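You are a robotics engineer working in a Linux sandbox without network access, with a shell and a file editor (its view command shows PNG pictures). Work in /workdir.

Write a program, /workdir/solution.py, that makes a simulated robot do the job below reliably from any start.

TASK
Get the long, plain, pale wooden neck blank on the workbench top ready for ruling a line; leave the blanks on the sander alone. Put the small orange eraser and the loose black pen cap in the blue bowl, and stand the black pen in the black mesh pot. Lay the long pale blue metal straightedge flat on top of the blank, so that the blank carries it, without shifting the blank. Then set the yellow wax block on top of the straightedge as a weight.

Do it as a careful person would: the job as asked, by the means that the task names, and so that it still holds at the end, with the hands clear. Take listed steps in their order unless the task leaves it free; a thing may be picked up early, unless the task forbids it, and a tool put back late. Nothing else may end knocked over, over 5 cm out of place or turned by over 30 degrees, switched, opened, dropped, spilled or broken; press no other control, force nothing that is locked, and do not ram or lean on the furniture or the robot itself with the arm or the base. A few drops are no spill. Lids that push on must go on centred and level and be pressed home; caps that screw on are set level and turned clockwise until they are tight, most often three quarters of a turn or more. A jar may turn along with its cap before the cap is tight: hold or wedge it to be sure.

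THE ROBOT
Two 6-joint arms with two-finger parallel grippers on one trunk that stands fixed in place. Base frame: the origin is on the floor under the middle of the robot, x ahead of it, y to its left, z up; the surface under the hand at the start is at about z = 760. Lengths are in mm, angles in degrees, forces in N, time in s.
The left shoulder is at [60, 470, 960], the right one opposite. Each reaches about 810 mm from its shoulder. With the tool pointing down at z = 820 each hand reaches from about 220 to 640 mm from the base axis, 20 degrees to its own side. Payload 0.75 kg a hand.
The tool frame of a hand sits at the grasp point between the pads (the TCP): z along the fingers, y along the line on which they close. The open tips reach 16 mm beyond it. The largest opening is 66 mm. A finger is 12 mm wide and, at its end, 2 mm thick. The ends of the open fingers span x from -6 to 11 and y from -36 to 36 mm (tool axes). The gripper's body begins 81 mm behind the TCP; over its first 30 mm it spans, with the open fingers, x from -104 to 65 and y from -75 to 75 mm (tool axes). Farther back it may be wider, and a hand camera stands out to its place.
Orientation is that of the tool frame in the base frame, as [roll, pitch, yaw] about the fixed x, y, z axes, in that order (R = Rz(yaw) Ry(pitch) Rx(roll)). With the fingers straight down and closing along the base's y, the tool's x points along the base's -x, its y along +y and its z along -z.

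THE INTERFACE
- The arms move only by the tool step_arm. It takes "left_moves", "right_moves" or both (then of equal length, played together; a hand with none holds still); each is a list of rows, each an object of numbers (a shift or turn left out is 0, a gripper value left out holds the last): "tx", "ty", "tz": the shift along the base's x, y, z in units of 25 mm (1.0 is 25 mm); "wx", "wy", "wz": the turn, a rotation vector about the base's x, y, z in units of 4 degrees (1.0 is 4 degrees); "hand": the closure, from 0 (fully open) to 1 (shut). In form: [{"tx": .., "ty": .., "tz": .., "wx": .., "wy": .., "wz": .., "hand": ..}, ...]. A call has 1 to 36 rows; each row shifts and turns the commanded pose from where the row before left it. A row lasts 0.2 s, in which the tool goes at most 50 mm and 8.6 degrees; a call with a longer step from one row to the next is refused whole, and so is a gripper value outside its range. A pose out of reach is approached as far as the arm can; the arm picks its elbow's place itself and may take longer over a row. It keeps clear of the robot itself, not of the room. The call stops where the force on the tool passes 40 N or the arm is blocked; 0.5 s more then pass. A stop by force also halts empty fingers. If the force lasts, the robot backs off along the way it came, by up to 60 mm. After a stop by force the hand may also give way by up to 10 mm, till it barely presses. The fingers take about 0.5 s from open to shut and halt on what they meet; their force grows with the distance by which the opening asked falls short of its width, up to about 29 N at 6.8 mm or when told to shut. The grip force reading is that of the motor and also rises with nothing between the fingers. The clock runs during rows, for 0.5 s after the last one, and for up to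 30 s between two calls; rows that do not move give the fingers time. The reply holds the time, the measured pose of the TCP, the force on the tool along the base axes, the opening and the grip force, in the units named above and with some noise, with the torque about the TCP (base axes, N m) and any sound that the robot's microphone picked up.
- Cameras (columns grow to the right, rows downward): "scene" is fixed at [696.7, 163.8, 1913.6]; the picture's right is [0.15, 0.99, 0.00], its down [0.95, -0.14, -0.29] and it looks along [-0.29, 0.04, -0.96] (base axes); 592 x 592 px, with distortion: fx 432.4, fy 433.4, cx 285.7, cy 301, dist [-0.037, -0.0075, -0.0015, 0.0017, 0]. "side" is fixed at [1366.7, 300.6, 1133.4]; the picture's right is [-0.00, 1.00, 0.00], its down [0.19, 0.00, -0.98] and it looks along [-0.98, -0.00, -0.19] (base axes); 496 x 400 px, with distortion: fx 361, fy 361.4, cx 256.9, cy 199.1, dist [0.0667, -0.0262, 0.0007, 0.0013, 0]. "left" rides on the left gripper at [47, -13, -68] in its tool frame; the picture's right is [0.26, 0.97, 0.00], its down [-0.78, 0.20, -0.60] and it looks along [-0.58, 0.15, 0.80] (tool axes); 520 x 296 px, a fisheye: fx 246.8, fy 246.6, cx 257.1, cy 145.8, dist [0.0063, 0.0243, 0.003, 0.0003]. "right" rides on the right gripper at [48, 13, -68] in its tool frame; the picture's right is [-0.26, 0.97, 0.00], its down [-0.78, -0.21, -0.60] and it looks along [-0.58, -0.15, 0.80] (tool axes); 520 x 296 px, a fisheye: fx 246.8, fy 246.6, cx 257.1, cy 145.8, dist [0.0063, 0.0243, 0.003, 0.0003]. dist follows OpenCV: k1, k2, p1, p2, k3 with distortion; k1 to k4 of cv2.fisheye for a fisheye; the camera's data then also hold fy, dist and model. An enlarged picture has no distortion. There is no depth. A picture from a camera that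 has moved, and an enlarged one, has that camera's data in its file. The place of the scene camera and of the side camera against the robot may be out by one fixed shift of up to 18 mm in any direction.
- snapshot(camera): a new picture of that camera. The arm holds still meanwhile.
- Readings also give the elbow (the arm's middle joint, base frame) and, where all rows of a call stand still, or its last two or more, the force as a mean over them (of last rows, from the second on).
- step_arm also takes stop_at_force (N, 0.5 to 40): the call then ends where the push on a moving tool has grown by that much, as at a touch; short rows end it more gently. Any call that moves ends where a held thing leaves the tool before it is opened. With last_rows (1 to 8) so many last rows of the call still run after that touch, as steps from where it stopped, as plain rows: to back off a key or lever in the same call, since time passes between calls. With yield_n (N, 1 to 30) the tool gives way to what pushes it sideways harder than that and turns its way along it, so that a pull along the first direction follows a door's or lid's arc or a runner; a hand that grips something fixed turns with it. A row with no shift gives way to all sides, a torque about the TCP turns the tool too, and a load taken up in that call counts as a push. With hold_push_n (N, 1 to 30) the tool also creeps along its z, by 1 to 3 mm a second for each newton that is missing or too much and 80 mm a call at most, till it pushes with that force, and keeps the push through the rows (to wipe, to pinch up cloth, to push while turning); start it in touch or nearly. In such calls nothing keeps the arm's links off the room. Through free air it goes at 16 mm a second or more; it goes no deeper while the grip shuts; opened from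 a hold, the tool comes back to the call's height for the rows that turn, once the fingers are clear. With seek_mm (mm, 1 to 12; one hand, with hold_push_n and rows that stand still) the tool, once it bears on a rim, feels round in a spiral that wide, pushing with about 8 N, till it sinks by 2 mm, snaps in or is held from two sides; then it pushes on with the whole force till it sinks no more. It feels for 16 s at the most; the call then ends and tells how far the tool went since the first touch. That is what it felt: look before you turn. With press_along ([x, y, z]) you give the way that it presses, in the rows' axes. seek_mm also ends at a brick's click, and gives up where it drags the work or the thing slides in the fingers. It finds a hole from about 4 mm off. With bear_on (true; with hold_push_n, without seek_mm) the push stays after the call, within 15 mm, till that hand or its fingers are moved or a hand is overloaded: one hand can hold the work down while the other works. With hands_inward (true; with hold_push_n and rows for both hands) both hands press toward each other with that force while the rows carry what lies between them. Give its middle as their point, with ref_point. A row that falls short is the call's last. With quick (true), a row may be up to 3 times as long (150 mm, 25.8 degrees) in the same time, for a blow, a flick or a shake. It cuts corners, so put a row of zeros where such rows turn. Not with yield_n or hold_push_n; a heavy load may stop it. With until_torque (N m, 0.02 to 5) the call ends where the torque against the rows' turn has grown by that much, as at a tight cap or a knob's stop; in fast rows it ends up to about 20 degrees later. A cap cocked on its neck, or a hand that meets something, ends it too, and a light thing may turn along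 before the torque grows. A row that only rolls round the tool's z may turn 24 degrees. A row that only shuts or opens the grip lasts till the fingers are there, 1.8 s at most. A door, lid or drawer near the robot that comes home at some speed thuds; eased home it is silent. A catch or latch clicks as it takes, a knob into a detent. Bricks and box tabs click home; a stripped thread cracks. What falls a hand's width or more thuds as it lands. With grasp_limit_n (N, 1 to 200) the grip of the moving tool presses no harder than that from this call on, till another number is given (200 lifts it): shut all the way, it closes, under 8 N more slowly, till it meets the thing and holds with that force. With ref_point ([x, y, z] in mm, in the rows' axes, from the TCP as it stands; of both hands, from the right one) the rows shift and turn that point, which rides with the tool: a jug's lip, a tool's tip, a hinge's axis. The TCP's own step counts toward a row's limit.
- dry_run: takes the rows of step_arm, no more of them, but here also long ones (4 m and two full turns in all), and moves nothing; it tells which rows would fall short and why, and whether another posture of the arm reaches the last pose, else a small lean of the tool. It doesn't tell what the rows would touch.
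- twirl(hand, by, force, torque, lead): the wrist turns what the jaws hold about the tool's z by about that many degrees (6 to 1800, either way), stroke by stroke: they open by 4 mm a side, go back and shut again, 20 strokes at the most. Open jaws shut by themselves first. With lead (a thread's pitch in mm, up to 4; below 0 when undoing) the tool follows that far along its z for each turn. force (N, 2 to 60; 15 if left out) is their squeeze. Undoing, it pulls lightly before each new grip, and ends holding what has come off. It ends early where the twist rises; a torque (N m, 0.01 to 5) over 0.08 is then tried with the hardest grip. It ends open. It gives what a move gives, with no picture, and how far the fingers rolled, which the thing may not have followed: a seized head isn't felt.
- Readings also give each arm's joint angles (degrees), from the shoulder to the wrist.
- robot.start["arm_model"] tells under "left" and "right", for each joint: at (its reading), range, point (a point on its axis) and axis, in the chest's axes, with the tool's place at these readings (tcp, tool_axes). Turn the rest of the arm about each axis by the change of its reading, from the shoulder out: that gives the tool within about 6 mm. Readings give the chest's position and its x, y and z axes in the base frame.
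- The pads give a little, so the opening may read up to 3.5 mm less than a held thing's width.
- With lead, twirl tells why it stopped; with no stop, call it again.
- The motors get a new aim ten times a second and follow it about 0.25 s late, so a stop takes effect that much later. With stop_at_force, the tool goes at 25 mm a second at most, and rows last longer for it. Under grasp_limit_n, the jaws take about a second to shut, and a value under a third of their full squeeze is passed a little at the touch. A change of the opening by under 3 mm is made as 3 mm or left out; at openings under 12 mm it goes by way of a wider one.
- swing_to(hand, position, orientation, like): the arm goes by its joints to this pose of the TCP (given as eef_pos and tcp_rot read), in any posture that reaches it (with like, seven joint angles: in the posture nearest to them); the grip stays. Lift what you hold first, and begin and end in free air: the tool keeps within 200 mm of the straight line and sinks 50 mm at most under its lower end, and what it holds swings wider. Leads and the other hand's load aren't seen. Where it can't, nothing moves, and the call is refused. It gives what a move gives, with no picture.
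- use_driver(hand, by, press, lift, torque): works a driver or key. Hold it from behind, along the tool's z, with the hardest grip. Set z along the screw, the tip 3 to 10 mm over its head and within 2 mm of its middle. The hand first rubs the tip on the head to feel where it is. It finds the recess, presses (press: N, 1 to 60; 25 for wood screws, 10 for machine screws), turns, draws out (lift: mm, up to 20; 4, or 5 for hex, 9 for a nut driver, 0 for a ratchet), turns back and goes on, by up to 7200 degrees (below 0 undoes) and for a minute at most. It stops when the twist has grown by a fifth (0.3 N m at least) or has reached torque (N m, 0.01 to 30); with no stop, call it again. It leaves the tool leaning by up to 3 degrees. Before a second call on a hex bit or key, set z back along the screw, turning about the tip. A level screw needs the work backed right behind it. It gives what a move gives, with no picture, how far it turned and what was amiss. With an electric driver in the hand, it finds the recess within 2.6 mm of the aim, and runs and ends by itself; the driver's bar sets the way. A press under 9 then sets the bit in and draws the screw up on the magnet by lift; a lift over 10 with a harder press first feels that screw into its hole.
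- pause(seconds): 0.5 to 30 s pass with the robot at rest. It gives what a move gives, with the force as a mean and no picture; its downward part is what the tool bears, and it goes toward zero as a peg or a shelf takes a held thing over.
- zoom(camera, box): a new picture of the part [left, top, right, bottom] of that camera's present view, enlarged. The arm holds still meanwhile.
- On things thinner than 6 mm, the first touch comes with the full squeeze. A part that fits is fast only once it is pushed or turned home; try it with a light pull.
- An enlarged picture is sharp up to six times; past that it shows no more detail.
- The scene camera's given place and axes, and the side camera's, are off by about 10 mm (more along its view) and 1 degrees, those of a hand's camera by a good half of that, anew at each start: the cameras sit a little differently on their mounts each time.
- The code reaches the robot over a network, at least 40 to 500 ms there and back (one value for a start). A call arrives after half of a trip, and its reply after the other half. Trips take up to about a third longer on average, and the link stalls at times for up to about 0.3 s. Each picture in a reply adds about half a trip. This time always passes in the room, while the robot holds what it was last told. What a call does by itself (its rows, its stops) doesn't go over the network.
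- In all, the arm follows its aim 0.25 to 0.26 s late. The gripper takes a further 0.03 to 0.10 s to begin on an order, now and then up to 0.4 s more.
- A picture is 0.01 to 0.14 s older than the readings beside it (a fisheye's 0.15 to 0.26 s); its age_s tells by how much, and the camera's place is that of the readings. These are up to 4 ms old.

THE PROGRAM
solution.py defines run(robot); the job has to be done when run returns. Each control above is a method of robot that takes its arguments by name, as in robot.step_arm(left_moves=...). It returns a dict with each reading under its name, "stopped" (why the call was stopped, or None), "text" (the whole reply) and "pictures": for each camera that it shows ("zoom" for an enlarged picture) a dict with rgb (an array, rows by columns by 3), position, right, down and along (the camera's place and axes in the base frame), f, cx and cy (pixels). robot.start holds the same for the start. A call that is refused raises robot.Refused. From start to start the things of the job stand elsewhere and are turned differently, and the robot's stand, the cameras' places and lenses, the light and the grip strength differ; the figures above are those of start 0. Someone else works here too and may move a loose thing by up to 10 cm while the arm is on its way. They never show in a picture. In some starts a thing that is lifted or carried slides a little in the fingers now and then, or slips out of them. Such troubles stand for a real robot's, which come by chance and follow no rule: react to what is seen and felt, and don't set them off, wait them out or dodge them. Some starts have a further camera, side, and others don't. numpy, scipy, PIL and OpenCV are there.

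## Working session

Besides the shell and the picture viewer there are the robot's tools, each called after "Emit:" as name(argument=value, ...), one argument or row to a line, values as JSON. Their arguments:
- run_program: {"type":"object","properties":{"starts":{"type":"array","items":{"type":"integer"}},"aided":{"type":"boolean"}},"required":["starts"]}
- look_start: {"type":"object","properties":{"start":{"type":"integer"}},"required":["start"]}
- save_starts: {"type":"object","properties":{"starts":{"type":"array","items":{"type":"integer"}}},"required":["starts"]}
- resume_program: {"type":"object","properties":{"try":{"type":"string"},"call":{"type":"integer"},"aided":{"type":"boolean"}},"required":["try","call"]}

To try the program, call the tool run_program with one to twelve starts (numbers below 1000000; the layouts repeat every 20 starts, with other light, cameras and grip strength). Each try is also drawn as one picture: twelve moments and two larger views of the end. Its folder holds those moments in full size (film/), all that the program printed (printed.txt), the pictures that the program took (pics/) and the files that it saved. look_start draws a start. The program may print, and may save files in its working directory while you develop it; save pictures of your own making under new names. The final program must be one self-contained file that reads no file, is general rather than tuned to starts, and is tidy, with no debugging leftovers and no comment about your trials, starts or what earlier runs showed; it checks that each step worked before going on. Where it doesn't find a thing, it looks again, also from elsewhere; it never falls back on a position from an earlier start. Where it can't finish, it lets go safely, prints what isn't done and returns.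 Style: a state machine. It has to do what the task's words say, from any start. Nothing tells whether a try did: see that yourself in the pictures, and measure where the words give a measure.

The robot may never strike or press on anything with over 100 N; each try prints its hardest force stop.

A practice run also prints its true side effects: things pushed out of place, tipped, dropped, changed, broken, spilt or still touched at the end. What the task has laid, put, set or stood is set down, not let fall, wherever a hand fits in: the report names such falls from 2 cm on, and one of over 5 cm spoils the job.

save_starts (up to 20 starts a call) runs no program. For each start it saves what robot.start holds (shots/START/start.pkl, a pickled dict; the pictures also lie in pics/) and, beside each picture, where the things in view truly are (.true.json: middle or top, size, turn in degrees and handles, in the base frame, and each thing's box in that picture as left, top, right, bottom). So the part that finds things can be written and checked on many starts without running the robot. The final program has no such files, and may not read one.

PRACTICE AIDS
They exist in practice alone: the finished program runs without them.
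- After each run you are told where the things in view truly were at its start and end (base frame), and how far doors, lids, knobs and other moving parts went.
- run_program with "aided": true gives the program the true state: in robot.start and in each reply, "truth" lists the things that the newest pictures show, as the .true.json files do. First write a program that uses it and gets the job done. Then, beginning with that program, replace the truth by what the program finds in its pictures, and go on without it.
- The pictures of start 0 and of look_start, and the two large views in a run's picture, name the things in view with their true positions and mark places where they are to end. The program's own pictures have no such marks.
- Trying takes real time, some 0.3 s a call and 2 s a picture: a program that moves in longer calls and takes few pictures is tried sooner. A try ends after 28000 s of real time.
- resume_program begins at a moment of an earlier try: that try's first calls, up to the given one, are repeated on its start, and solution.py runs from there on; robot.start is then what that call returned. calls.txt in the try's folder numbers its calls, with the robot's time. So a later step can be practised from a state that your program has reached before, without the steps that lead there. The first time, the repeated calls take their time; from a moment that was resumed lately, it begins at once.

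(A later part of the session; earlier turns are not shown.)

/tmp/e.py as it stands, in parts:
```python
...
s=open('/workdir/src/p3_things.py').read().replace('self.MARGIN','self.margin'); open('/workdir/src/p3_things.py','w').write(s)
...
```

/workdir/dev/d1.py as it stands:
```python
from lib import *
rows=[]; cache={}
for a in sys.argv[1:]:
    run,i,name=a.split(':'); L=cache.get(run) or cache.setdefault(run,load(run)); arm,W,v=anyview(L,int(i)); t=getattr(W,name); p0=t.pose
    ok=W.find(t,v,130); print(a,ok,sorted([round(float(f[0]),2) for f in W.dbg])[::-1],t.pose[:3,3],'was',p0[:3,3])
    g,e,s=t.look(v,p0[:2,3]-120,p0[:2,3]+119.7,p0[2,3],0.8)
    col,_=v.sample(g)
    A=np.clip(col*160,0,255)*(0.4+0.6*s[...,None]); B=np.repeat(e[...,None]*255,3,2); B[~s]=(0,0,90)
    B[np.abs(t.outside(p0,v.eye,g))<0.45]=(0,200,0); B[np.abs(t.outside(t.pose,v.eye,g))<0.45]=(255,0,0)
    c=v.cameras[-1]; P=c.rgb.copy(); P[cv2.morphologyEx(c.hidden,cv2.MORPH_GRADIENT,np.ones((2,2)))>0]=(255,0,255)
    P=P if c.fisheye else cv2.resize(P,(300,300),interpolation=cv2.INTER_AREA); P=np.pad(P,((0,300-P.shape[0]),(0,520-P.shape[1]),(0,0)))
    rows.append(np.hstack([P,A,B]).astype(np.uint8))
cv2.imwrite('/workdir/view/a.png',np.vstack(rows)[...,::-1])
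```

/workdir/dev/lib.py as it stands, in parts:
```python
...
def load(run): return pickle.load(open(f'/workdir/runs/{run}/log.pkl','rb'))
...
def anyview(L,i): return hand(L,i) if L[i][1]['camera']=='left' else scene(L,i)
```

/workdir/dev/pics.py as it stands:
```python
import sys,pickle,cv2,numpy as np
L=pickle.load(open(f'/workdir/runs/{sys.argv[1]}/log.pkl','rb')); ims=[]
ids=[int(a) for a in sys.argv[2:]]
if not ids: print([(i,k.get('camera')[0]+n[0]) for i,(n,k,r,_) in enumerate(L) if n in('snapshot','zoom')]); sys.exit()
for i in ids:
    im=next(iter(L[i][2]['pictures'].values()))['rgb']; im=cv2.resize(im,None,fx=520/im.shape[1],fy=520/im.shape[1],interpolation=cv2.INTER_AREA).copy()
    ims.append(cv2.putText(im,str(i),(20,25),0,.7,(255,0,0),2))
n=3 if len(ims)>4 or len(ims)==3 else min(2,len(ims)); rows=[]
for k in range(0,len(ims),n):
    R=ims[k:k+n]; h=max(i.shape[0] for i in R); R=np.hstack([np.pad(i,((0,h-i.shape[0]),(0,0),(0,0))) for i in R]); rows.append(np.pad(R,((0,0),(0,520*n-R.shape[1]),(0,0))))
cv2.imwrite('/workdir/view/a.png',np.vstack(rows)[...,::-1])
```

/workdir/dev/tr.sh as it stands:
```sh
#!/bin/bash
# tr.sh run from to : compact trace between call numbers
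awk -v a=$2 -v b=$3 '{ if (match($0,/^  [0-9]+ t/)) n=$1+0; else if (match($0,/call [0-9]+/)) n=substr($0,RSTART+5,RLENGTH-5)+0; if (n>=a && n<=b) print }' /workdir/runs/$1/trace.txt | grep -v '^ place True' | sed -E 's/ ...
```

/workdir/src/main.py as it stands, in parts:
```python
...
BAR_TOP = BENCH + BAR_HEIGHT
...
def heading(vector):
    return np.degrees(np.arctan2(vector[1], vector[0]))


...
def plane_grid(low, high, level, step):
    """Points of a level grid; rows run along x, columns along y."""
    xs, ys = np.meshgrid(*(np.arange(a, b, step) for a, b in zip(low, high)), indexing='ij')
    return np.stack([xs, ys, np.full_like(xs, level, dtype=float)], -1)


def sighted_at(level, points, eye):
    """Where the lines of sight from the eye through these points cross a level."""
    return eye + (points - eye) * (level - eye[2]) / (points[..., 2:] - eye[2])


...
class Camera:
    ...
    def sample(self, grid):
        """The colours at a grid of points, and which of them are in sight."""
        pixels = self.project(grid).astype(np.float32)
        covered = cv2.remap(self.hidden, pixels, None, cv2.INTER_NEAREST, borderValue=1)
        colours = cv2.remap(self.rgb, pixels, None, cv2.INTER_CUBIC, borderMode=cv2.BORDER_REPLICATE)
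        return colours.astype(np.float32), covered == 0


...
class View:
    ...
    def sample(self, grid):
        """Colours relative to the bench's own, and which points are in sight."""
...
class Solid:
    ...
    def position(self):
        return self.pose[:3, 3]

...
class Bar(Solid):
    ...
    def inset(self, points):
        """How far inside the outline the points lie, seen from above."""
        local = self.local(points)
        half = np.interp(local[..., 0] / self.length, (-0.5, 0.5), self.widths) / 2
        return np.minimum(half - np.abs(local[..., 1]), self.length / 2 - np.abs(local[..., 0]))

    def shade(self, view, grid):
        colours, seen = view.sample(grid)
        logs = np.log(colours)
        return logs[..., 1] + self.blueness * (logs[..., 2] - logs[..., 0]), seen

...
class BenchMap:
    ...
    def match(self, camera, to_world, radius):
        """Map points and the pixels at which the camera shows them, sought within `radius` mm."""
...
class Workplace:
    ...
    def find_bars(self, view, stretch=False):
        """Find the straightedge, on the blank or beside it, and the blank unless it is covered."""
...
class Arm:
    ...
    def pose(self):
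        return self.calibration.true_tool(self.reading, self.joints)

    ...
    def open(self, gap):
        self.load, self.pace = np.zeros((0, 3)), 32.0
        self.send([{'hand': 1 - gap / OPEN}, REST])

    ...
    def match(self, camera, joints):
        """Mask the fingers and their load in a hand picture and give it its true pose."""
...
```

```bash
cd /workdir; dev/tr.sh 011_start25 88 106 ; dev/tr.sh 011_start25 114 124 | grep -v 'find.*scene'; dev/tr.sh 011_start25 132 142| grep -v 'find.*scene' ;  dev/tr.sh 011_start25 152 180| grep -v 'find.*scene' | grep -v 'r d .*gap 2'
```

```text
 88 t195 6r d [ 1.9 -1.4 13.7] tip [591.7 151.6 844.1] F [ 18 -11 -1] gap 19.5 
CHECK pen cap call 88 t195
 89 t196 2r d [0 0 0] tip [592.2 151.5 844.5] F [ 22 -13 -1] gap 65.9 
 90 t199 7r d [-16.2 31.6 7.4] tip [574.9 180.3 856.8] F [ 4 -4 -3] gap 65.9 
 find bowl hand True q[0.99 0.99 0.96 0.96] [572.5 162.8 760 ] yaw 0.00 true [582, 158, 785] yaw -142.0 tilt 0 z[760, 810]
 find pen cap hand True q[0.7 0.69 0.69] [588.3 145.4 763 ] yaw -123.10 true [590, 138, 777] yaw 141.0 tilt 73 z[760, 795]
CHOOSE pen cap call 94 t199
APPROACH pen call 94 t199
 grasp (38, 180, 20, 0) cost 1
 95 t212 12r d [-186.7 -35.1 -15.4] tip [384.7 147.9 851.6] F [ 3 -1 -4] gap 65.9 
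 96 t214 6r d [-3.3 -2.4 -9.2] tip [380.3 143 847 ] F [-2 -1 -1] gap 65.9 
 97 t217 2r d [0 0 0] tip [379.4 143.8 846.9] F [ 3 -3 2] gap 26.9 
 find pen hand True q[0.93 0.92 0.17 0.08] [384.5 81.7 782 ] yaw 91.79 true [388, 80, 786] yaw 1.0 tilt 90 z[780, 792]
GRASP pen call 99 t217
 100 t223 8r d [ -1.5 -23.2 -29.8] tip [383.9 119.7 810.8] F [ 0 -0 -1] gap 26.9 
 101 t225 7r d [ -0.8 -0 -14.2] tip [383.5 120.4 797.4] F [-3 4 -2] gap 26.9 
 102 t227 7r d [-0.3 -0.7 -7.4] tip [382.1 118.6 792 ] F [-2 2 2] gap 26.9 
 103 t229 7r d [ 1.1 0.9 -4.6] tip [383.7 120.1 785.4] F [-3 2 -1] gap 26.9 
 lowered err [ 0.35 0.31 0.65 0.2 -0.01 0.28]
 104 t232 5r d [0 0 0] tip [384.4 119.5 787.6] F [-3 2 -0] gap 0.0 
!! GRASP: the fingers shut to 0 mm, which is not the width of the pen
RECOVER pen call 104 t232
 106 t234 2r d [0 0 0] tip [384.4 119.4 787.6] F [-2 2 -0] gap 25.9 
 114 t258 6r d [ 3.9 -4.6 5.5] tip [379.4 148.4 842.8] F [-1 2 -2] gap 25.9 
 115 t260 2r d [0 0 0] tip [379.4 148.2 842.9] F [-0 2 -1] gap 25.9 
 find pen hand True q[0.87 0.86 0.36 0.26] [384.7 83.8 782 ] yaw 92.01 true [387, 80, 786] yaw 2.0 tilt 90 z[780, 792]
GRASP pen call 117 t260
 118 t265 8r d [ 1.3 -28 -29.7] tip [384 121.6 813.2] F [-0 1 1] gap 25.9 
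 119 t267 7r d [ -0.8 0.1 -15.3] tip [385 121.5 798.7] F [ 1 -0 -1] gap 25.9 
 120 t269 7r d [-1.7 0.3 -8.1] tip [381.9 121.5 789.7] F [-2 2 1] gap 25.9 
 121 t271 7r d [ 1.3 0.1 -3.5] tip [383.7 121.8 785.8] F [ 0 2 -1] gap 25.9 
 122 t273 7r d [-0 -0 -1.5] tip [382.5 121.4 785.4] F [-3 4 -0] gap 25.9 
 lowered err [-0.82 -0.36 0.66 0.12 -0.1 -0.28]
 123 t276 5r d [0 0 0] tip [383.3 121 786.7] F [-2 2 -1] gap 0.0 STOP 2 (left hand): the held thing left the tool 
!! GRASP: a move was stopped: STOP 2 (left hand): the held thing left the tool
RECOVER pen call 123 t276
 132 t299 19r d [ 270.2 -42.3 -306.8] tip [375.3 151.4 838.7] F [-0 -2 -2] gap 25.9 
 133 t300 2r d [0 0 0] tip [375.2 151.5 838.7] F [ 0 -0 -1] gap 25.9 
 find pen hand True q[0.87 0.86 0.69 0.52] [383.5 86.3 782 ] yaw 93.66 true [385, 80, 786] yaw 3.0 tilt 90 z[780, 792]
GRASP pen call 135 t300
 136 t306 8r d [ 3.6 -29.2 -27.4] tip [379.1 126.5 808.9] F [-6 7 -3] gap 25.9 
 137 t308 7r d [ 1.6 -2.4 -13.2] tip [382.1 123.3 796.2] F [-1 2 -1] gap 25.9 
 138 t310 7r d [-1.1 0.9 -6.8] tip [380.3 124.8 789.7] F [-8 7 -2] gap 25.9 
 139 t312 7r d [ 0.5 -0.6 -3.5] tip [382.2 123.3 786.1] F [ 3 -3 -0] gap 25.9 
 140 t314 7r d [-0 -0 -1.5] tip [382.4 123.8 785.4] F [ 1 -2 -0] gap 25.9 
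 lowered err [ 1.25 -0.41 0.68 -0.14 -0.26 0.21]
 141 t317 5r d [0 0 0] tip [382.7 123.4 786.5] F [-1 2 1] gap 0.0 
!! GRASP: the fingers shut to 0 mm, which is not the width of the pen
RECOVER pen call 141 t317
GRASP pen call 153 t344
 lowered err [-0.78 -2.15 -0.46 -0.37 0.01 -0.27]
 159 t361 5r d [0 0 0] tip [384.4 123.8 783.8] F [ 1 0 -1] gap 0.0 
!! GRASP: the fingers shut to 0 mm, which is not the width of the pen
RECOVER pen call 159 t361
SURVEY pen call 162 t366
 bar straightedge True q0.93 [324.2 413 782 ] yaw 90.78 true [328, 400, 771] yaw -90.0 tilt 0 z[760, 782]
 bar neck blank True q0.87 [395.2 343.5 782 ] yaw 90.74 true [400, 330, 771] yaw -90.0 tilt 0 z[760, 782]
CHOOSE pen call 167 t371
APPROACH pen call 167 t371
 grasp (38, 180, 20, 0) cost 1
 find pen hand True q[0.91 0.91 0.57 0.41] [387.6 85.3 782 ] yaw 93.66 true [395, 80, 787] yaw 3.0 tilt 90 z[780, 793]
GRASP pen call 171 t387
 lowered err [ 1.05 -0.64 -0.15 0.1 -0.31 0.11]
 178 t406 5r d [0 0 0] tip [386 122.7 784.6] F [-2 1 0] gap 7.7 
 179 t409 9r d [ 0.6 1 65.5] tip [384.5 123.3 843.4] F [ 4 -5 -2] gap 7.7 held [-39 6 28] tilt 90 z[840, 852]
 180 t411 6r d [0.5 0 6.4] tip [385.4 122.3 851.1] F [ 0 -0 -4] gap 7.7 held [-39 6 28] tilt 91 z[847, 861]
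CARRY pen call 180 t411
```

```bash
cd /workdir; dev/tr.sh 011_start22 58 78; grep -E '^(APPROACH|CHECK|SURVEY|SEARCH)' runs/011_start22/trace.txt | awk '{printf "%s %s %s | ", substr($1,1,3),$2,$(NF-1)}'
```

```text
 58 t116 12r d [ 0.1 1.4 187.9] tip [ 506.7 235.2 1043 ] F [10 -7 4] gap 66.0 
 59 t118 6r d [-7.3 5 -0.6] tip [ 497.6 239.6 1039.9] F [ 2 -1 -4] gap 66.0 
 60 t122 16r d [-195.3 -229.9 2.7] tip [ 304.6 9.7 1041.6] F [ 6 -12 4] gap 66.0 
 61 t125 13r d [ -4.1 -3.7 -216.5] tip [300.8 12.7 835.8] F [-8 13 -2] gap 66.0 
 62 t127 6r d [ 4.4 -5.3 -9.3] tip [306.4 6.9 824.8] F [-1 -0 1] gap 66.0 
 63 t130 2r d [0 0 0] tip [307.1 7.6 824.9] F [-5 11 -1] gap 27.4 
 find pen cap hand True q[0.77 0.76 0.74 0.66] [356.6 2.4 760 ] yaw -1.49 true [344, 8, 787] yaw -87.0 tilt 91 z[779, 796]
CHOOSE pen cap call 65 t130
APPROACH pen cap call 65 t130
 grasp (0, 0, -30, -10) cost 131
 66 t137 13r d [ 5.5 2.3 213.4] tip [ 310.8 2.4 1038 ] F [ -6 18 -11] gap 27.4 
 67 t139 9r d [-1.2 6.2 7.3] tip [ 319 10.4 1034 ] F [ 5 -14 4] gap 27.4 
 68 t142 13r d [ -9.5 -3.6 -218.9] tip [314.4 18.6 824.6] F [-1 8 -0] gap 27.4 
 69 t144 6r d [ 3 -6.1 -6.8] tip [315.6 11.4 817.4] F [-4 9 -0] gap 27.4 
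 70 t145 2r d [0 0 0] tip [315.7 11.3 817.6] F [-2 6 -1] gap 27.4 
 find pen cap hand True q[0.82 0.82 0.82 0.82] [368.1 1.9 760 ] yaw 1.49 true [344, 8, 787] yaw -87.0 tilt 91 z[779, 796]
GRASP pen cap call 72 t145
 73 t150 9r d [ 51.8 -11 0.3] tip [368 2.3 817 ] F [1 1 1] gap 27.4 
 74 t152 8r d [ -0.7 -1 -26.7] tip [368.4 4.2 788.1] F [-3 5 1] gap 27.4 
 75 t154 8r d [ -1.1 -2.4 -12.1] tip [371.6 -1.4 788.6] F [-6 16 8] gap 27.7 
 76 t156 8r d [ -3.1 3.2 -12.3] tip [372.1 -2.3 788.7] F [-1 1 16] gap 27.7 
 77 t157 1r d [ 7 -6.9 24.3] tip [372.3 -2.6 788.9] F [-5 10 2] gap 27.7 
!! GRASP: the hand met something 22 mm above where it was going
RECOVER pen cap call 77 t157
APP eraser 28 | CHE eraser 50 | APP pen 57 | APP pen 65 | SUR pen 80 | APP pen 87 | CHE pen 114 | APP pen 121 | CHE pen 147 | APP straightedge 163 | CHE straightedge 184 | APP wax 188 | CHE wax 209 | SUR call 213 | APP straightedge 218 | SUR call 223 | APP straightedge 228 | SUR call 233 | APP straightedge 238 | SUR call 243 | APP straightedge 248 | SUR call 253 | APP straightedge 258 | SUR call 263 | APP straightedge 268 | SUR call 273 | APP straightedge 278 | SUR call 283 | APP straightedge 288 | SUR call 293 | APP straightedge 298 | SUR call 303 | APP straightedge 308 | SUR call 313 | APP straightedge 318 | SUR call 323 | APP straightedge 328 | SUR call 333 | APP straightedge 338 | SUR call 343 | APP straightedge 348 | SUR call 353 | APP straightedge 358 | SUR call 363 | APP straightedge 368 | 
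```

```bash
cd /workdir; dev/tr.sh 011_start22 209 224 | grep -v ' find [bpe]'; cd dev;  python d1.py 011_start22:65:cap 011_start22:72:cap 011_start26:61:cap
```

```text
 209 t411 8r d [ 0.7 3.3 65.7] tip [354.4 407.3 880.1] F [-2 0 -1] gap 66.0 
CHECK wax block call 209 t411
 210 t412 2r d [0 0 0] tip [354.6 407.6 880.1] F [-1 1 -3] gap 66.0 
 211 t413 6r d [-3.6 13 12.9] tip [350.6 419.3 892.9] F [-2 1 -4] gap 66.0 
 find wax block hand True q[1.08 1.05 1.04 1.04] [354.7 405 804 ] yaw 90.00 true [358, 413, 815] yaw -89.0 tilt 0 z[804, 826]
CHOOSE wax block call 213 t413
SURVEY call 213 t413
 214 t420 20r d [-245 -225.8 241.9] tip [ 104 199 1133.7] F [ 0 1 -5] gap 66.0 
 bar straightedge True q0.43 [350.5 440.5 782 ] yaw 90.85 true [353, 451, 793] yaw -89.0 tilt 0 z[782, 804]
 bar straightedge True q0.45 [356.5 448 804 ] yaw 90.85 true [353, 451, 793] yaw -89.0 tilt 0 z[782, 804]
 find wax block scene True q[1.07 1.06 1.06 1.06] [354.2 406.8 804 ] yaw 90.00 true [358, 413, 815] yaw -89.0 tilt 0 z[804, 826]
CHOOSE call 218 t420
APPROACH straightedge call 218 t420
 grasp (0, 180, 0, 0) cost 13
 219 t430 22r d [ 246.3 264.5 -282.3] tip [351.2 456.5 852.1] F [-5 -0 -3] gap 66.0 
 220 t431 2r d [0 0 0] tip [351.7 456.7 852.2] F [ 4 0 -1] gap 60.1 
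 bar straightedge True q0.56 [343.2 451.5 782 ] yaw 90.93 true [353, 451, 793] yaw -89.0 tilt 0 z[782, 804]
 bar straightedge True q0.61 [351.5 441 804 ] yaw 90.63 true [353, 451, 793] yaw -89.0 tilt 0 z[782, 804]
CHOOSE straightedge call 223 t431
SURVEY call 223 t431
 224 t439 22r d [-245.8 -262.5 283.5] tip [ 103.9 200.9 1136.1] F [ 2 -4 4] gap 60.1 
 bar straightedge True q0.44 [350.2 452.5 782 ] yaw 90.96 true [353, 451, 793] yaw -89.0 tilt 0 z[782, 804]
 bar straightedge True q0.46 [356.5 448 804 ] yaw 90.81 true [353, 451, 793] yaw -89.0 tilt 0 z[782, 804]
 find wax block scene True q[1.07 1.07 1.06 1.05] [354.5 406.3 804 ] yaw 90.00 true [358, 413, 815] yaw -89.0 tilt 0 z[804, 826]
011_start22:65:cap True [0.77, 0.76, 0.74, 0.66] [356.6    2.35 760.  ] was [325.06  -2.05 760.  ]
011_start22:72:cap True [0.82, 0.82, 0.82, 0.82] [368.1    1.85 760.  ] was [356.6    2.35 760.  ]
011_start26:61:cap True [0.95, 0.95, 0.95, 0.94] [385.09 -39.11 782.  ] was [382.1 -39.9 782. ]
```

View /workdir/view/a.png

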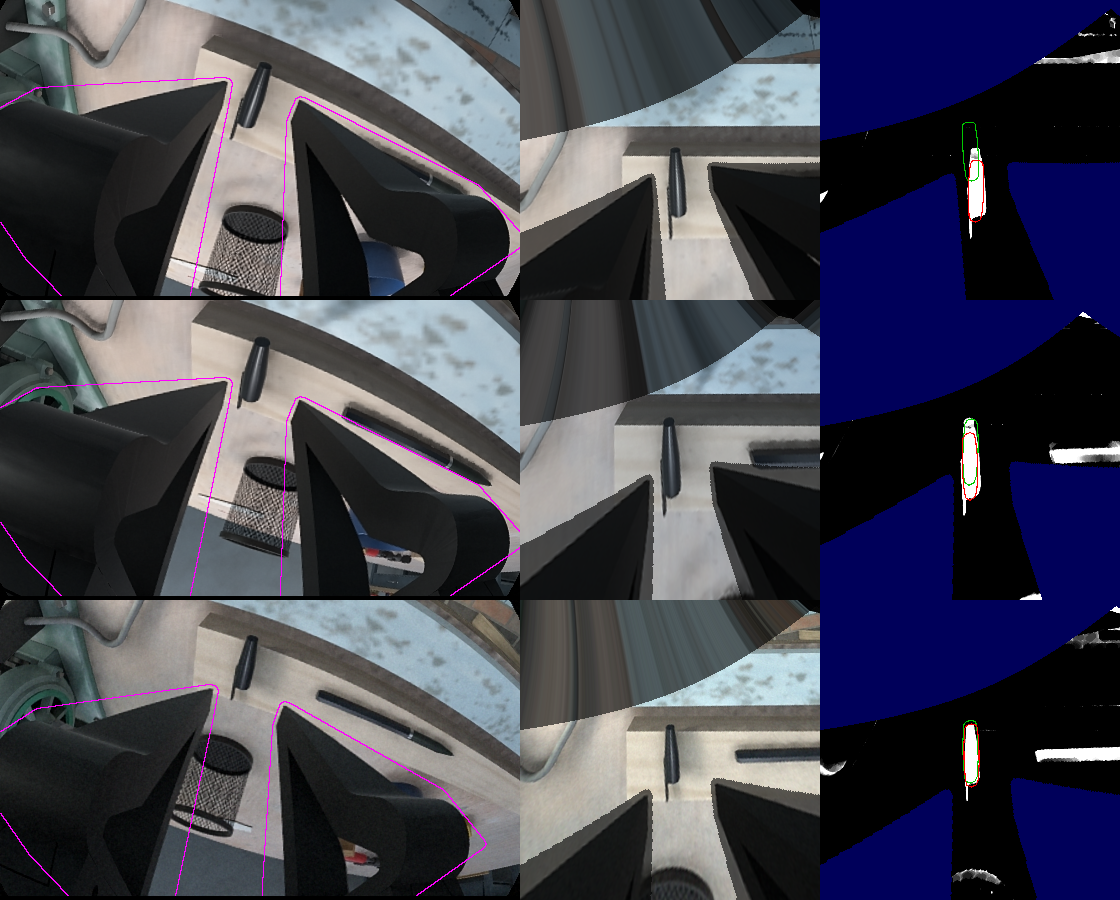

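```bash
cd /workdir; dev/tr.sh 011_start22 0 28 | grep -E 'bar|find|play'; dev/tr.sh 011_start22 163 188 | grep -E 'bar'; tail -1 runs/011_start22/trace.txt;  cd dev; python pics.py 011_start22 | cut -c1-300; python pics.py 011_start22 4 5 6 215 216 217
```

```text
 bar straightedge True q0.76 [273 459.5 782 ] yaw 88.94 true [278, 450, 771] yaw -90.0 tilt 0 z[760, 782]
 bar neck blank True q0.90 [343.5 390 782 ] yaw 89.01 true [350, 380, 771] yaw -90.0 tilt 0 z[760, 782]
 play [0.04 0.86 0.49 0.29 0.23 0 ]
 bar straightedge True q0.68 [275.2 448.5 782 ] yaw 90.08 true [278, 450, 771] yaw -90.0 tilt 0 z[760, 782]
 bar neck blank True q0.81 [346.8 421 782 ] yaw 90.13 true [350, 380, 771] yaw -90.0 tilt 0 z[760, 782]
 find bowl scene True q[0.96 0.96 0.96] [512.7 222.1 760 ] yaw 0.00 true [518, 227, 785] yaw 69.0 tilt 0 z[760, 810]
 find pot scene True q[0.9 0.89 0.39] [519.4 63.8 760 ] yaw 0.00 true [523, 66, 809] yaw 162.0 tilt 0 z[760, 858]
 find wax block scene True q[0.92 0.92 0.92] [466.6 353.6 760 ] yaw 134.02 true [471, 359, 771] yaw -46.0 tilt 0 z[760, 782]
 find eraser scene True q[0.89 0.89 0.89 0.87] [333.2 256.4 782 ] yaw -0.20 true [348, 261, 788] yaw 0.0 tilt 0 z[782, 794]
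 find pen scene True q[0.86 0.17 0.12] [335.5 122.2 782 ] yaw 91.34 true [338, 130, 786] yaw 1.0 tilt 90 z[780, 792]
 find pen cap scene True q[0.67 0.67 0 ] [325.1 -2.1 760 ] yaw 3.72 true [344, 8, 787] yaw -87.0 tilt 91 z[779, 796]
 bar straightedge True q0.62 [274 441.5 782 ] yaw 90.08 true [278, 450, 771] yaw -90.0 tilt 0 z[760, 782]
 bar neck blank True q0.91 [346.2 372 782 ] yaw 90.11 true [351, 379, 771] yaw -90.0 tilt 0 z[760, 782]
 bar straightedge True q0.55 [341.2 453.5 782 ] yaw 90.93 true [353, 451, 793] yaw -89.0 tilt 0 z[782, 804]
 bar straightedge True q0.62 [349.8 443.5 804 ] yaw 90.59 true [353, 451, 793] yaw -89.0 tilt 0 z[782, 804]
calib [  3.1  -19.87  -8.25   0.4    0.12   0.98  -5.58   2.55  -0.12   0.2   -0.08  -0.15  -1.9   -0.38   0.83   6.23   0.08   0.32  -0.47]
[(4, 'ss'), (5, 'ss'), (6, 'sz'), (7, 'sz'), (8, 'sz'), (16, 'ls'), (19, 'ls'), (22, 'ls'), (25, 'ls'), (28, 'ls'), (32, 'ls'), (42, 'ls'), (55, 'ls'), (57, 'ls'), (65, 'ls'), (72, 'ls'), (84, 'ss'), (85, 'sz'), (86, 'sz'), (87, 'sz'), (92, 'ls'), (106, 'ls'), (119, 'ls'), (121, 'ls'), (126, 'ls'), 
```

View /workdir/view/a.png

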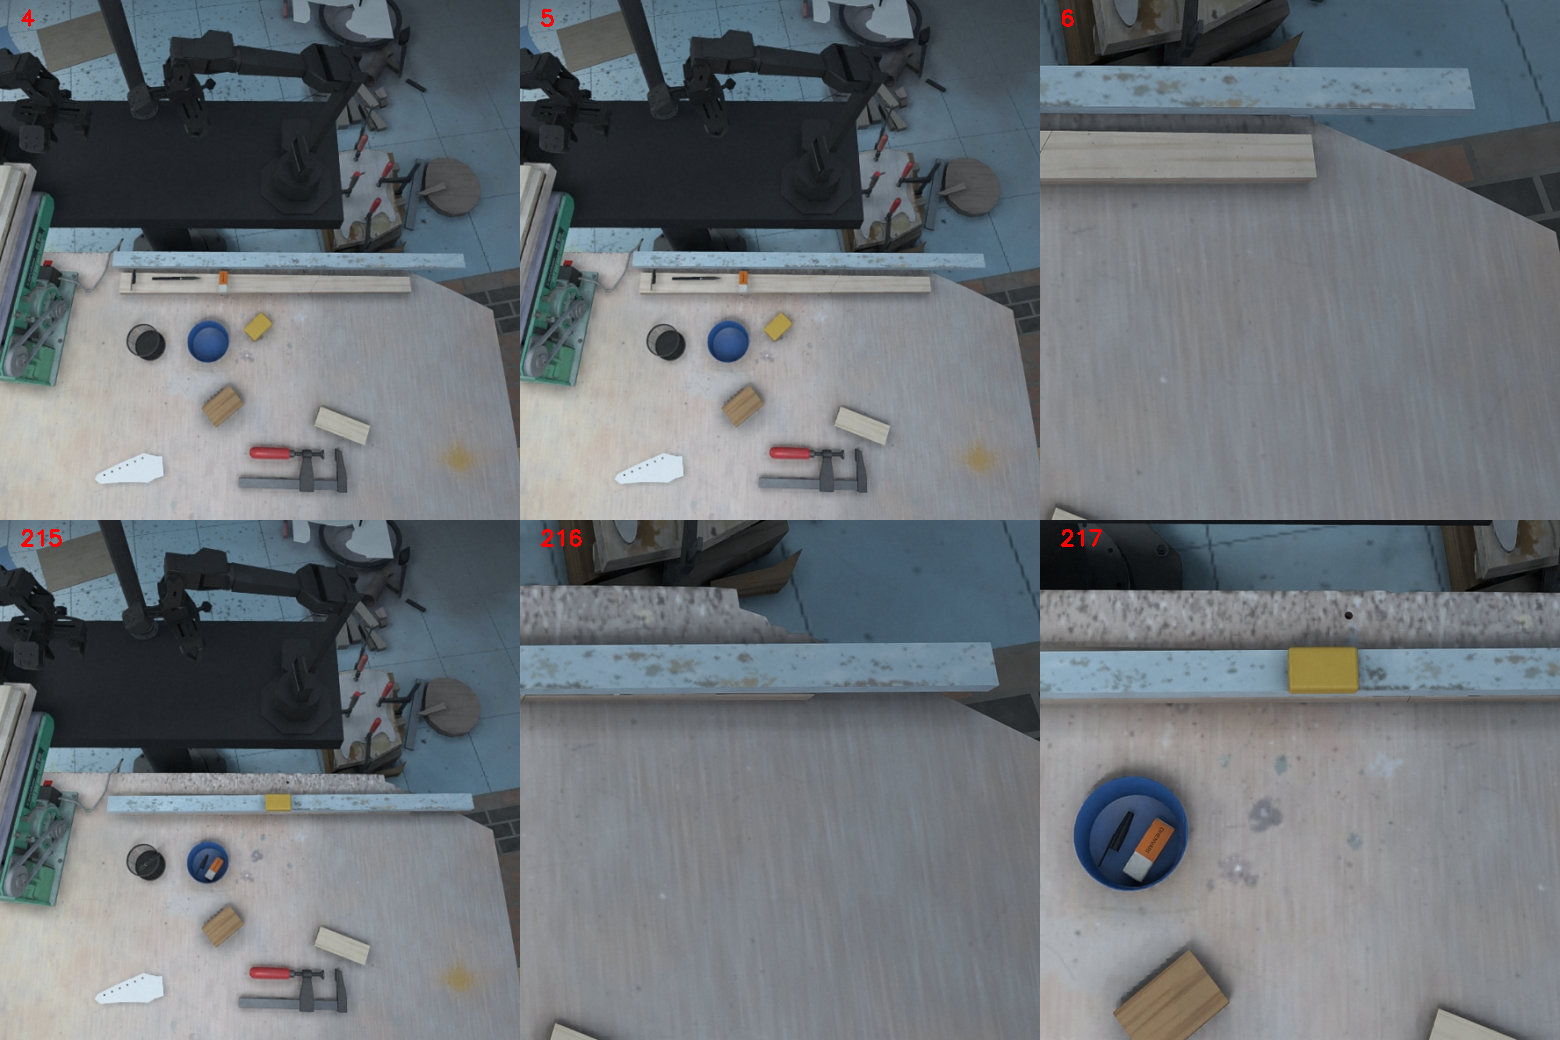

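```bash
cd /workdir/dev; cat > b1.py <<'EOF'
from lib import *
rows=[]
for a in sys.argv[1:]:
    run,i=a.split(':'); L=load(run); arm,W,v=anyview(L,int(i))
    ok=W.find_bars(v); se,bl=W.straightedge,W.blank; print(a,ok,se.quality,se.position,heading(se.pose[:,0]),bl.position)
    g=plane_grid(bl.position[:2]-[125,500],bl.position[:2]+[55,640],se.position[2],0.8); col,s=v.sample(g)
    A=np.clip(col*150,0,255)*(0.4+0.6*s[...,None])
    A[(np.abs(se.inset(g))<0.4)&(g[...,1]//10%3==0)]=(255,0,0)
    A[(np.abs(bl.inset(sighted_at(BAR_TOP,g,v.eye)))<0.4)&(g[...,1]//10%3==1)]=(0,255,0)
    sh=se.shade(v,g)[0]; B=np.repeat(np.clip(128+sh*160,0,255)[...,None],3,2)
    rows+= [A,B]
cv2.imwrite('/workdir/view/a.png',np.vstack([r[:,:1420] for r in rows]).astype(np.uint8)[...,::-1])
EOF
python b1.py 011_start22:215 011_start26:168
```

```text
011_start22:215 True 0.4498099 [356.5 448.  804. ] 90.85000000000011 [346.25 372.   782.  ]
011_start26:168 False 0.3959123 [327.  401.5 804. ] 90.45000000000009 [392.25 330.   782.  ]
```

View /workdir/view/a.png

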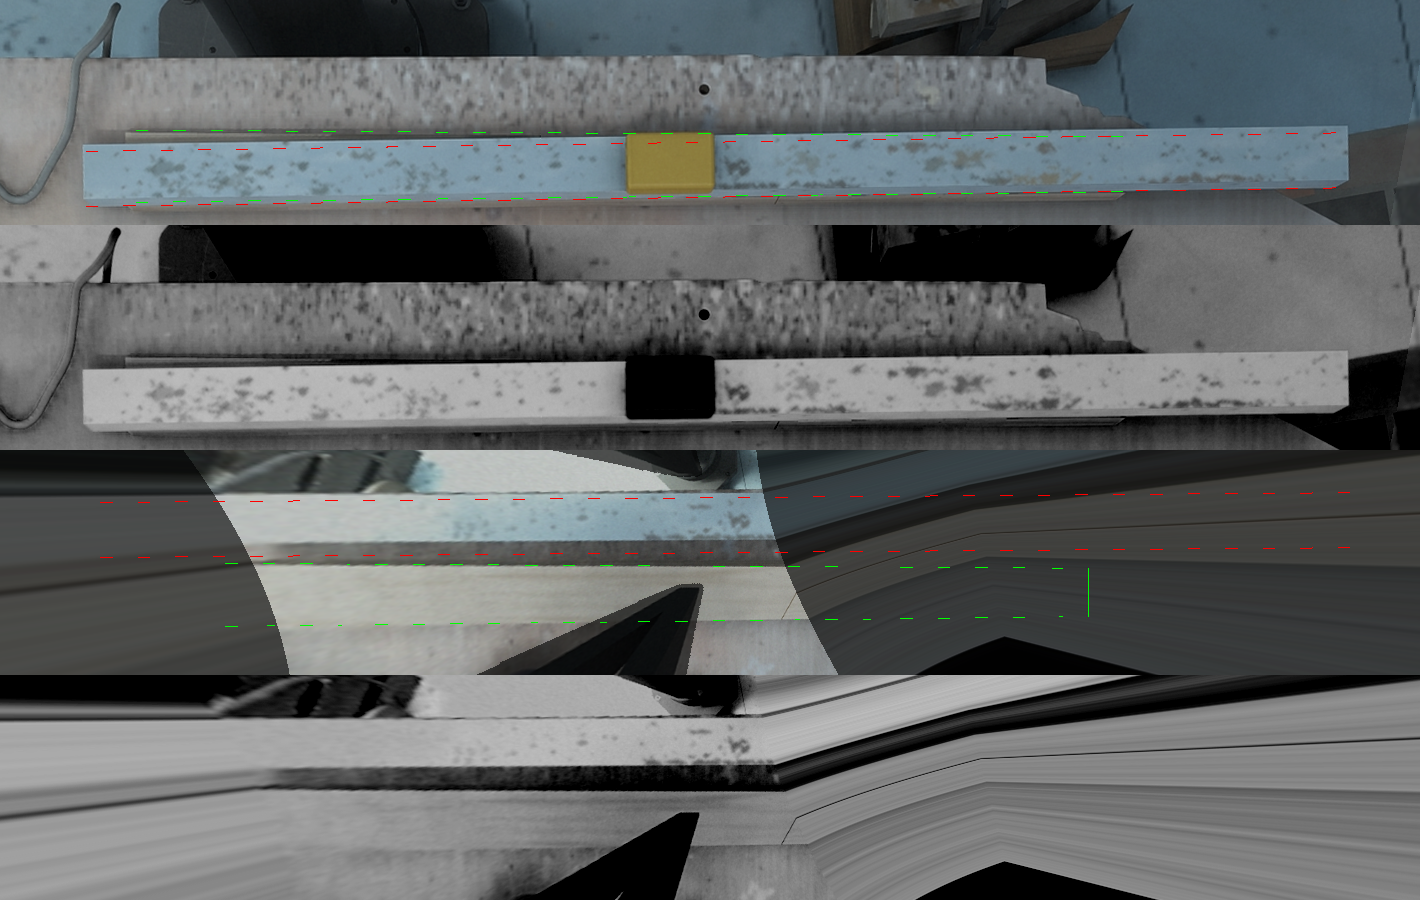

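```bash
cd /workdir; cat > dev/held.py <<'EOF'
import sys,re
for run in sys.argv[1:]:
    out=[]; last=None; st=''
    for l in open(f'/workdir/runs/{run}/trace.txt'):
        m=re.match(r'([A-Z_]+) (.*) call',l)
        if m:
            if m[1]=='GRASP': last=None; out.append('\n   '+m[2][:7]+':')
            continue
        m=re.match(r'  (\d+) t.*gap ([\d.]+).*held \[(.*?)\] tilt (\d+) z\[(.*), (.*)\]',l)
        if m:
            v=[float(x) for x in m[3].split()]; span=float(m[6])-float(m[5])
            if last is None or max(abs(a-b) for a,b in zip(v,last[0]))>2.5 or abs(float(m[2])-last[1])>1:
                out.append(f" {m[1]}({v[0]:.0f},{v[1]:.0f},{v[2]:.0f} t{m[4]} g{m[2]})"); last=(v,float(m[2]))
    print(run,''.join(out).replace('\n   ',' | '))
EOF
python dev/held.py 011_start{22,23,24,25,26,28,30,31}; dev/tr.sh 011_start31 33 40; dev/tr.sh 011_start24 52 62
```

```text
011_start22  | eraser: 39(-5,4,12 t1 g21.4) 40(-1,6,13 t5 g21.4) | pen cap: | pen cap: 99(-8,2,11 t90 g10.6) | pen: 132(46,4,23 t90 g7.3) 134(46,4,19 t178 g7.3) | straigh: 175(11,6,10 t1 g43.6) | wax blo: 198(5,7,11 t1 g44.2) 199(8,5,17 t3 g44.2)
011_start23  | eraser: 40(1,-3,12 t1 g21.2) 44(-2,-4,13 t5 g21.2) | pen cap: 71(-1,-6,17 t90 g10.6) 73(-6,-5,19 t78 g10.6) 82(-9,-7,17 t88 g10.4) | pen: 103(-31,-2,26 t90 g7.4) 106(-25,6,25 t3 g7.4) | straigh: 135(1,2,9 t0 g43.7) | wax blo: 166(-0,3,11 t1 g44.3)
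011_start24  | eraser: 38(-3,-0,11 t0 g21.4) | pen cap: 80(-9,1,12 t90 g10.6) | pen: 115(41,0,20 t90 g7.4) 118(44,-0,19 t178 g7.4) | straigh: 159(3,0,11 t1 g43.8) | wax blo: 187(2,1,11 t1 g44.3) 189(5,1,12 t2 g44.3)
011_start25  | eraser: 38(-7,-1,18 t0 g21.4) 40(-6,2,18 t10 g21.4) 48(-9,-0,17 t11 g21.4) | pen cap: 73(-10,0,19 t91 g10.6) 76(-7,4,17 t75 g10.6) 81(-9,6,23 t74 g10.6) | pen: | pen: | pen: | pen: | pen: 179(-39,6,28 t90 g7.7) 181(-22,5,40 t2 g7.7) 186(-25,6,38 t1 g7.7) | straigh: 211(2,3,11 t1 g43.8) 217(0,8,12 t0 g43.8) | wax blo: 240(-1,-6,11 t1 g44.5) 242(5,9,9 t4 g44.5) 247(2,8,10 t0 g44.5)
011_start26  | eraser: 38(-5,-2,13 t1 g21.2) 39(-5,1,12 t7 g21.2) 43(-6,-1,15 t6 g21.2) | pen cap: 70(6,3,58 t91 g0.0) | pen cap: 90(-5,6,61 t91 g0.0) | pen cap: 109(-25,1,24 t90 g10.1) 111(-18,11,20 t77 g10.1) 115(-23,13,26 t78 g10.1) 118(-25,12,23 t87 g10.1) 119(-23,12,23 t92 g8.6) | pen: 140(-31,3,26 t89 g7.6) 142(-25,2,29 t5 g7.6) | straigh: | straigh: 195(5,7,11 t1 g43.6) | wax blo: 224(-1,-6,10 t0 g44.3) 226(5,8,10 t4 g44.3) 231(2,9,9 t0 g44.3)
011_start28  | eraser: 38(-11,-2,19 t1 g21.2) 40(-12,1,17 t13 g21.2) | pen cap: 72(-11,0,22 t90 g10.8) 75(-8,-7,22 t74 g10.4) 79(-11,-5,21 t73 g10.4) | pen: 102(-31,7,26 t89 g7.2) 104(-27,-4,34 t1 g7.2) | straigh: 132(3,5,11 t0 g43.6) 133(2,5,18 t0 g43.6) | wax blo: 160(-7,-1,11 t1 g44.3) 162(-15,9,88 t0 g13.3) | wax blo: 182(-5,4,10 t0 g44.3) 184(4,7,10 t2 g44.3)
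011_start30  | eraser: 38(1,-2,13 t1 g21.2) 42(0,-2,17 t6 g21.2) | pen cap: 66(-7,-2,11 t90 g10.4) | pen: 103(43,-1,21 t88 g7.4) 107(46,-1,23 t180 g7.4) | straigh: 147(0,-1,9 t0 g43.6) 148(-0,-24,55 t0 g0.0) | straigh: | straigh: | straigh: | straigh: | straigh: | straigh: | straigh:
011_start31  | eraser: 39(25,-4,73 t0 g0.0) | eraser: 59(-2,5,17 t1 g21.3) 60(2,5,14 t15 g21.3) | pen cap: 87(-4,4,19 t91 g10.1) 89(-8,4,19 t76 g10.1) 96(-11,3,19 t77 g10.1) 98(-12,4,16 t90 g10.1) | pen: 119(-28,-2,24 t89 g7.3) 121(-27,3,23 t5 g7.3) | straigh: 153(5,-3,10 t0 g43.8) | wax blo: 177(6,1,10 t1 g44.4) 179(6,-2,10 t2 g44.4)
 33 t76 8r d [ 28.7 -0.6 -30.4] tip [397.1 206.9 813.8] F [-4 5 -1] gap 39.9 
 34 t78 8r d [ 0.4 -0 -14.9] tip [396.3 209.3 797.7] F [ 3 0 -3] gap 39.9 
 35 t80 7r d [ 1 -2.2 -6.8] tip [398.4 204.9 792.4] F [ 2 -3 -0] gap 39.9 
 36 t82 7r d [-0.6 2 -4 ] tip [398 208.3 788.7] F [-4 5 -2] gap 39.9 
 37 t84 7r d [-0.1 -0.1 -2.5] tip [398.4 208.2 784.2] F [ 7 -4 -2] gap 39.9 
 lowered err [ 0.68 0.9 -2.03 0.23 -0.04 0.6 ]
 38 t86 5r d [0 0 0] tip [398.5 208.5 784.2] F [ 8 -6 1] gap 21.3 
 39 t89 9r d [ 0.5 0.9 67.3] tip [396.9 206.9 848.9] F [-0 0 1] gap 0.0 STOP 6 (left hand): the held thing left the tool held [25 -4 73] tilt 0 z[782, 794]
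!! GRASP: a move was stopped: STOP 6 (left hand): the held thing left the tool
RECOVER eraser call 39 t89
 52 t114 6r d [ 0.8 -0.5 12.8] tip [553.7 202.4 834.4] F [14 -6 -2] gap 30.4 
CHECK eraser call 52 t114
 53 t115 2r d [0 0 0] tip [552.8 202.8 834.9] F [-8 5 -5] gap 66.0 
 54 t118 7r d [-24.6 0.8 17.8] tip [529.6 204.3 854.1] F [ 6 -2 -4] gap 66.0 
 find bowl hand True q[0.99 0.99 0.96 0.96] [550.1 217.5 760 ] yaw 0.00 true [551, 219, 785] yaw 90.0 tilt 0 z[760, 810]
 find eraser hand False q[0.48 0.42 0.42 0 ] [543 201.1 764.1] yaw 25.00 true [556, 207, 770] yaw 25.0 tilt 0 z[764, 776]
 find eraser scene False q[0.17] [543 201.1 764.1] yaw 25.00 true [556, 207, 770] yaw 25.0 tilt 0 z[764, 776]
!! CHECK: the eraser is not seen where it was set down
RECOVER eraser call 60 t118
 62 t127 2r d [0 0 0] tip [529.9 203.4 856 ] F [ 5 -3 -3] gap 66.0 
```

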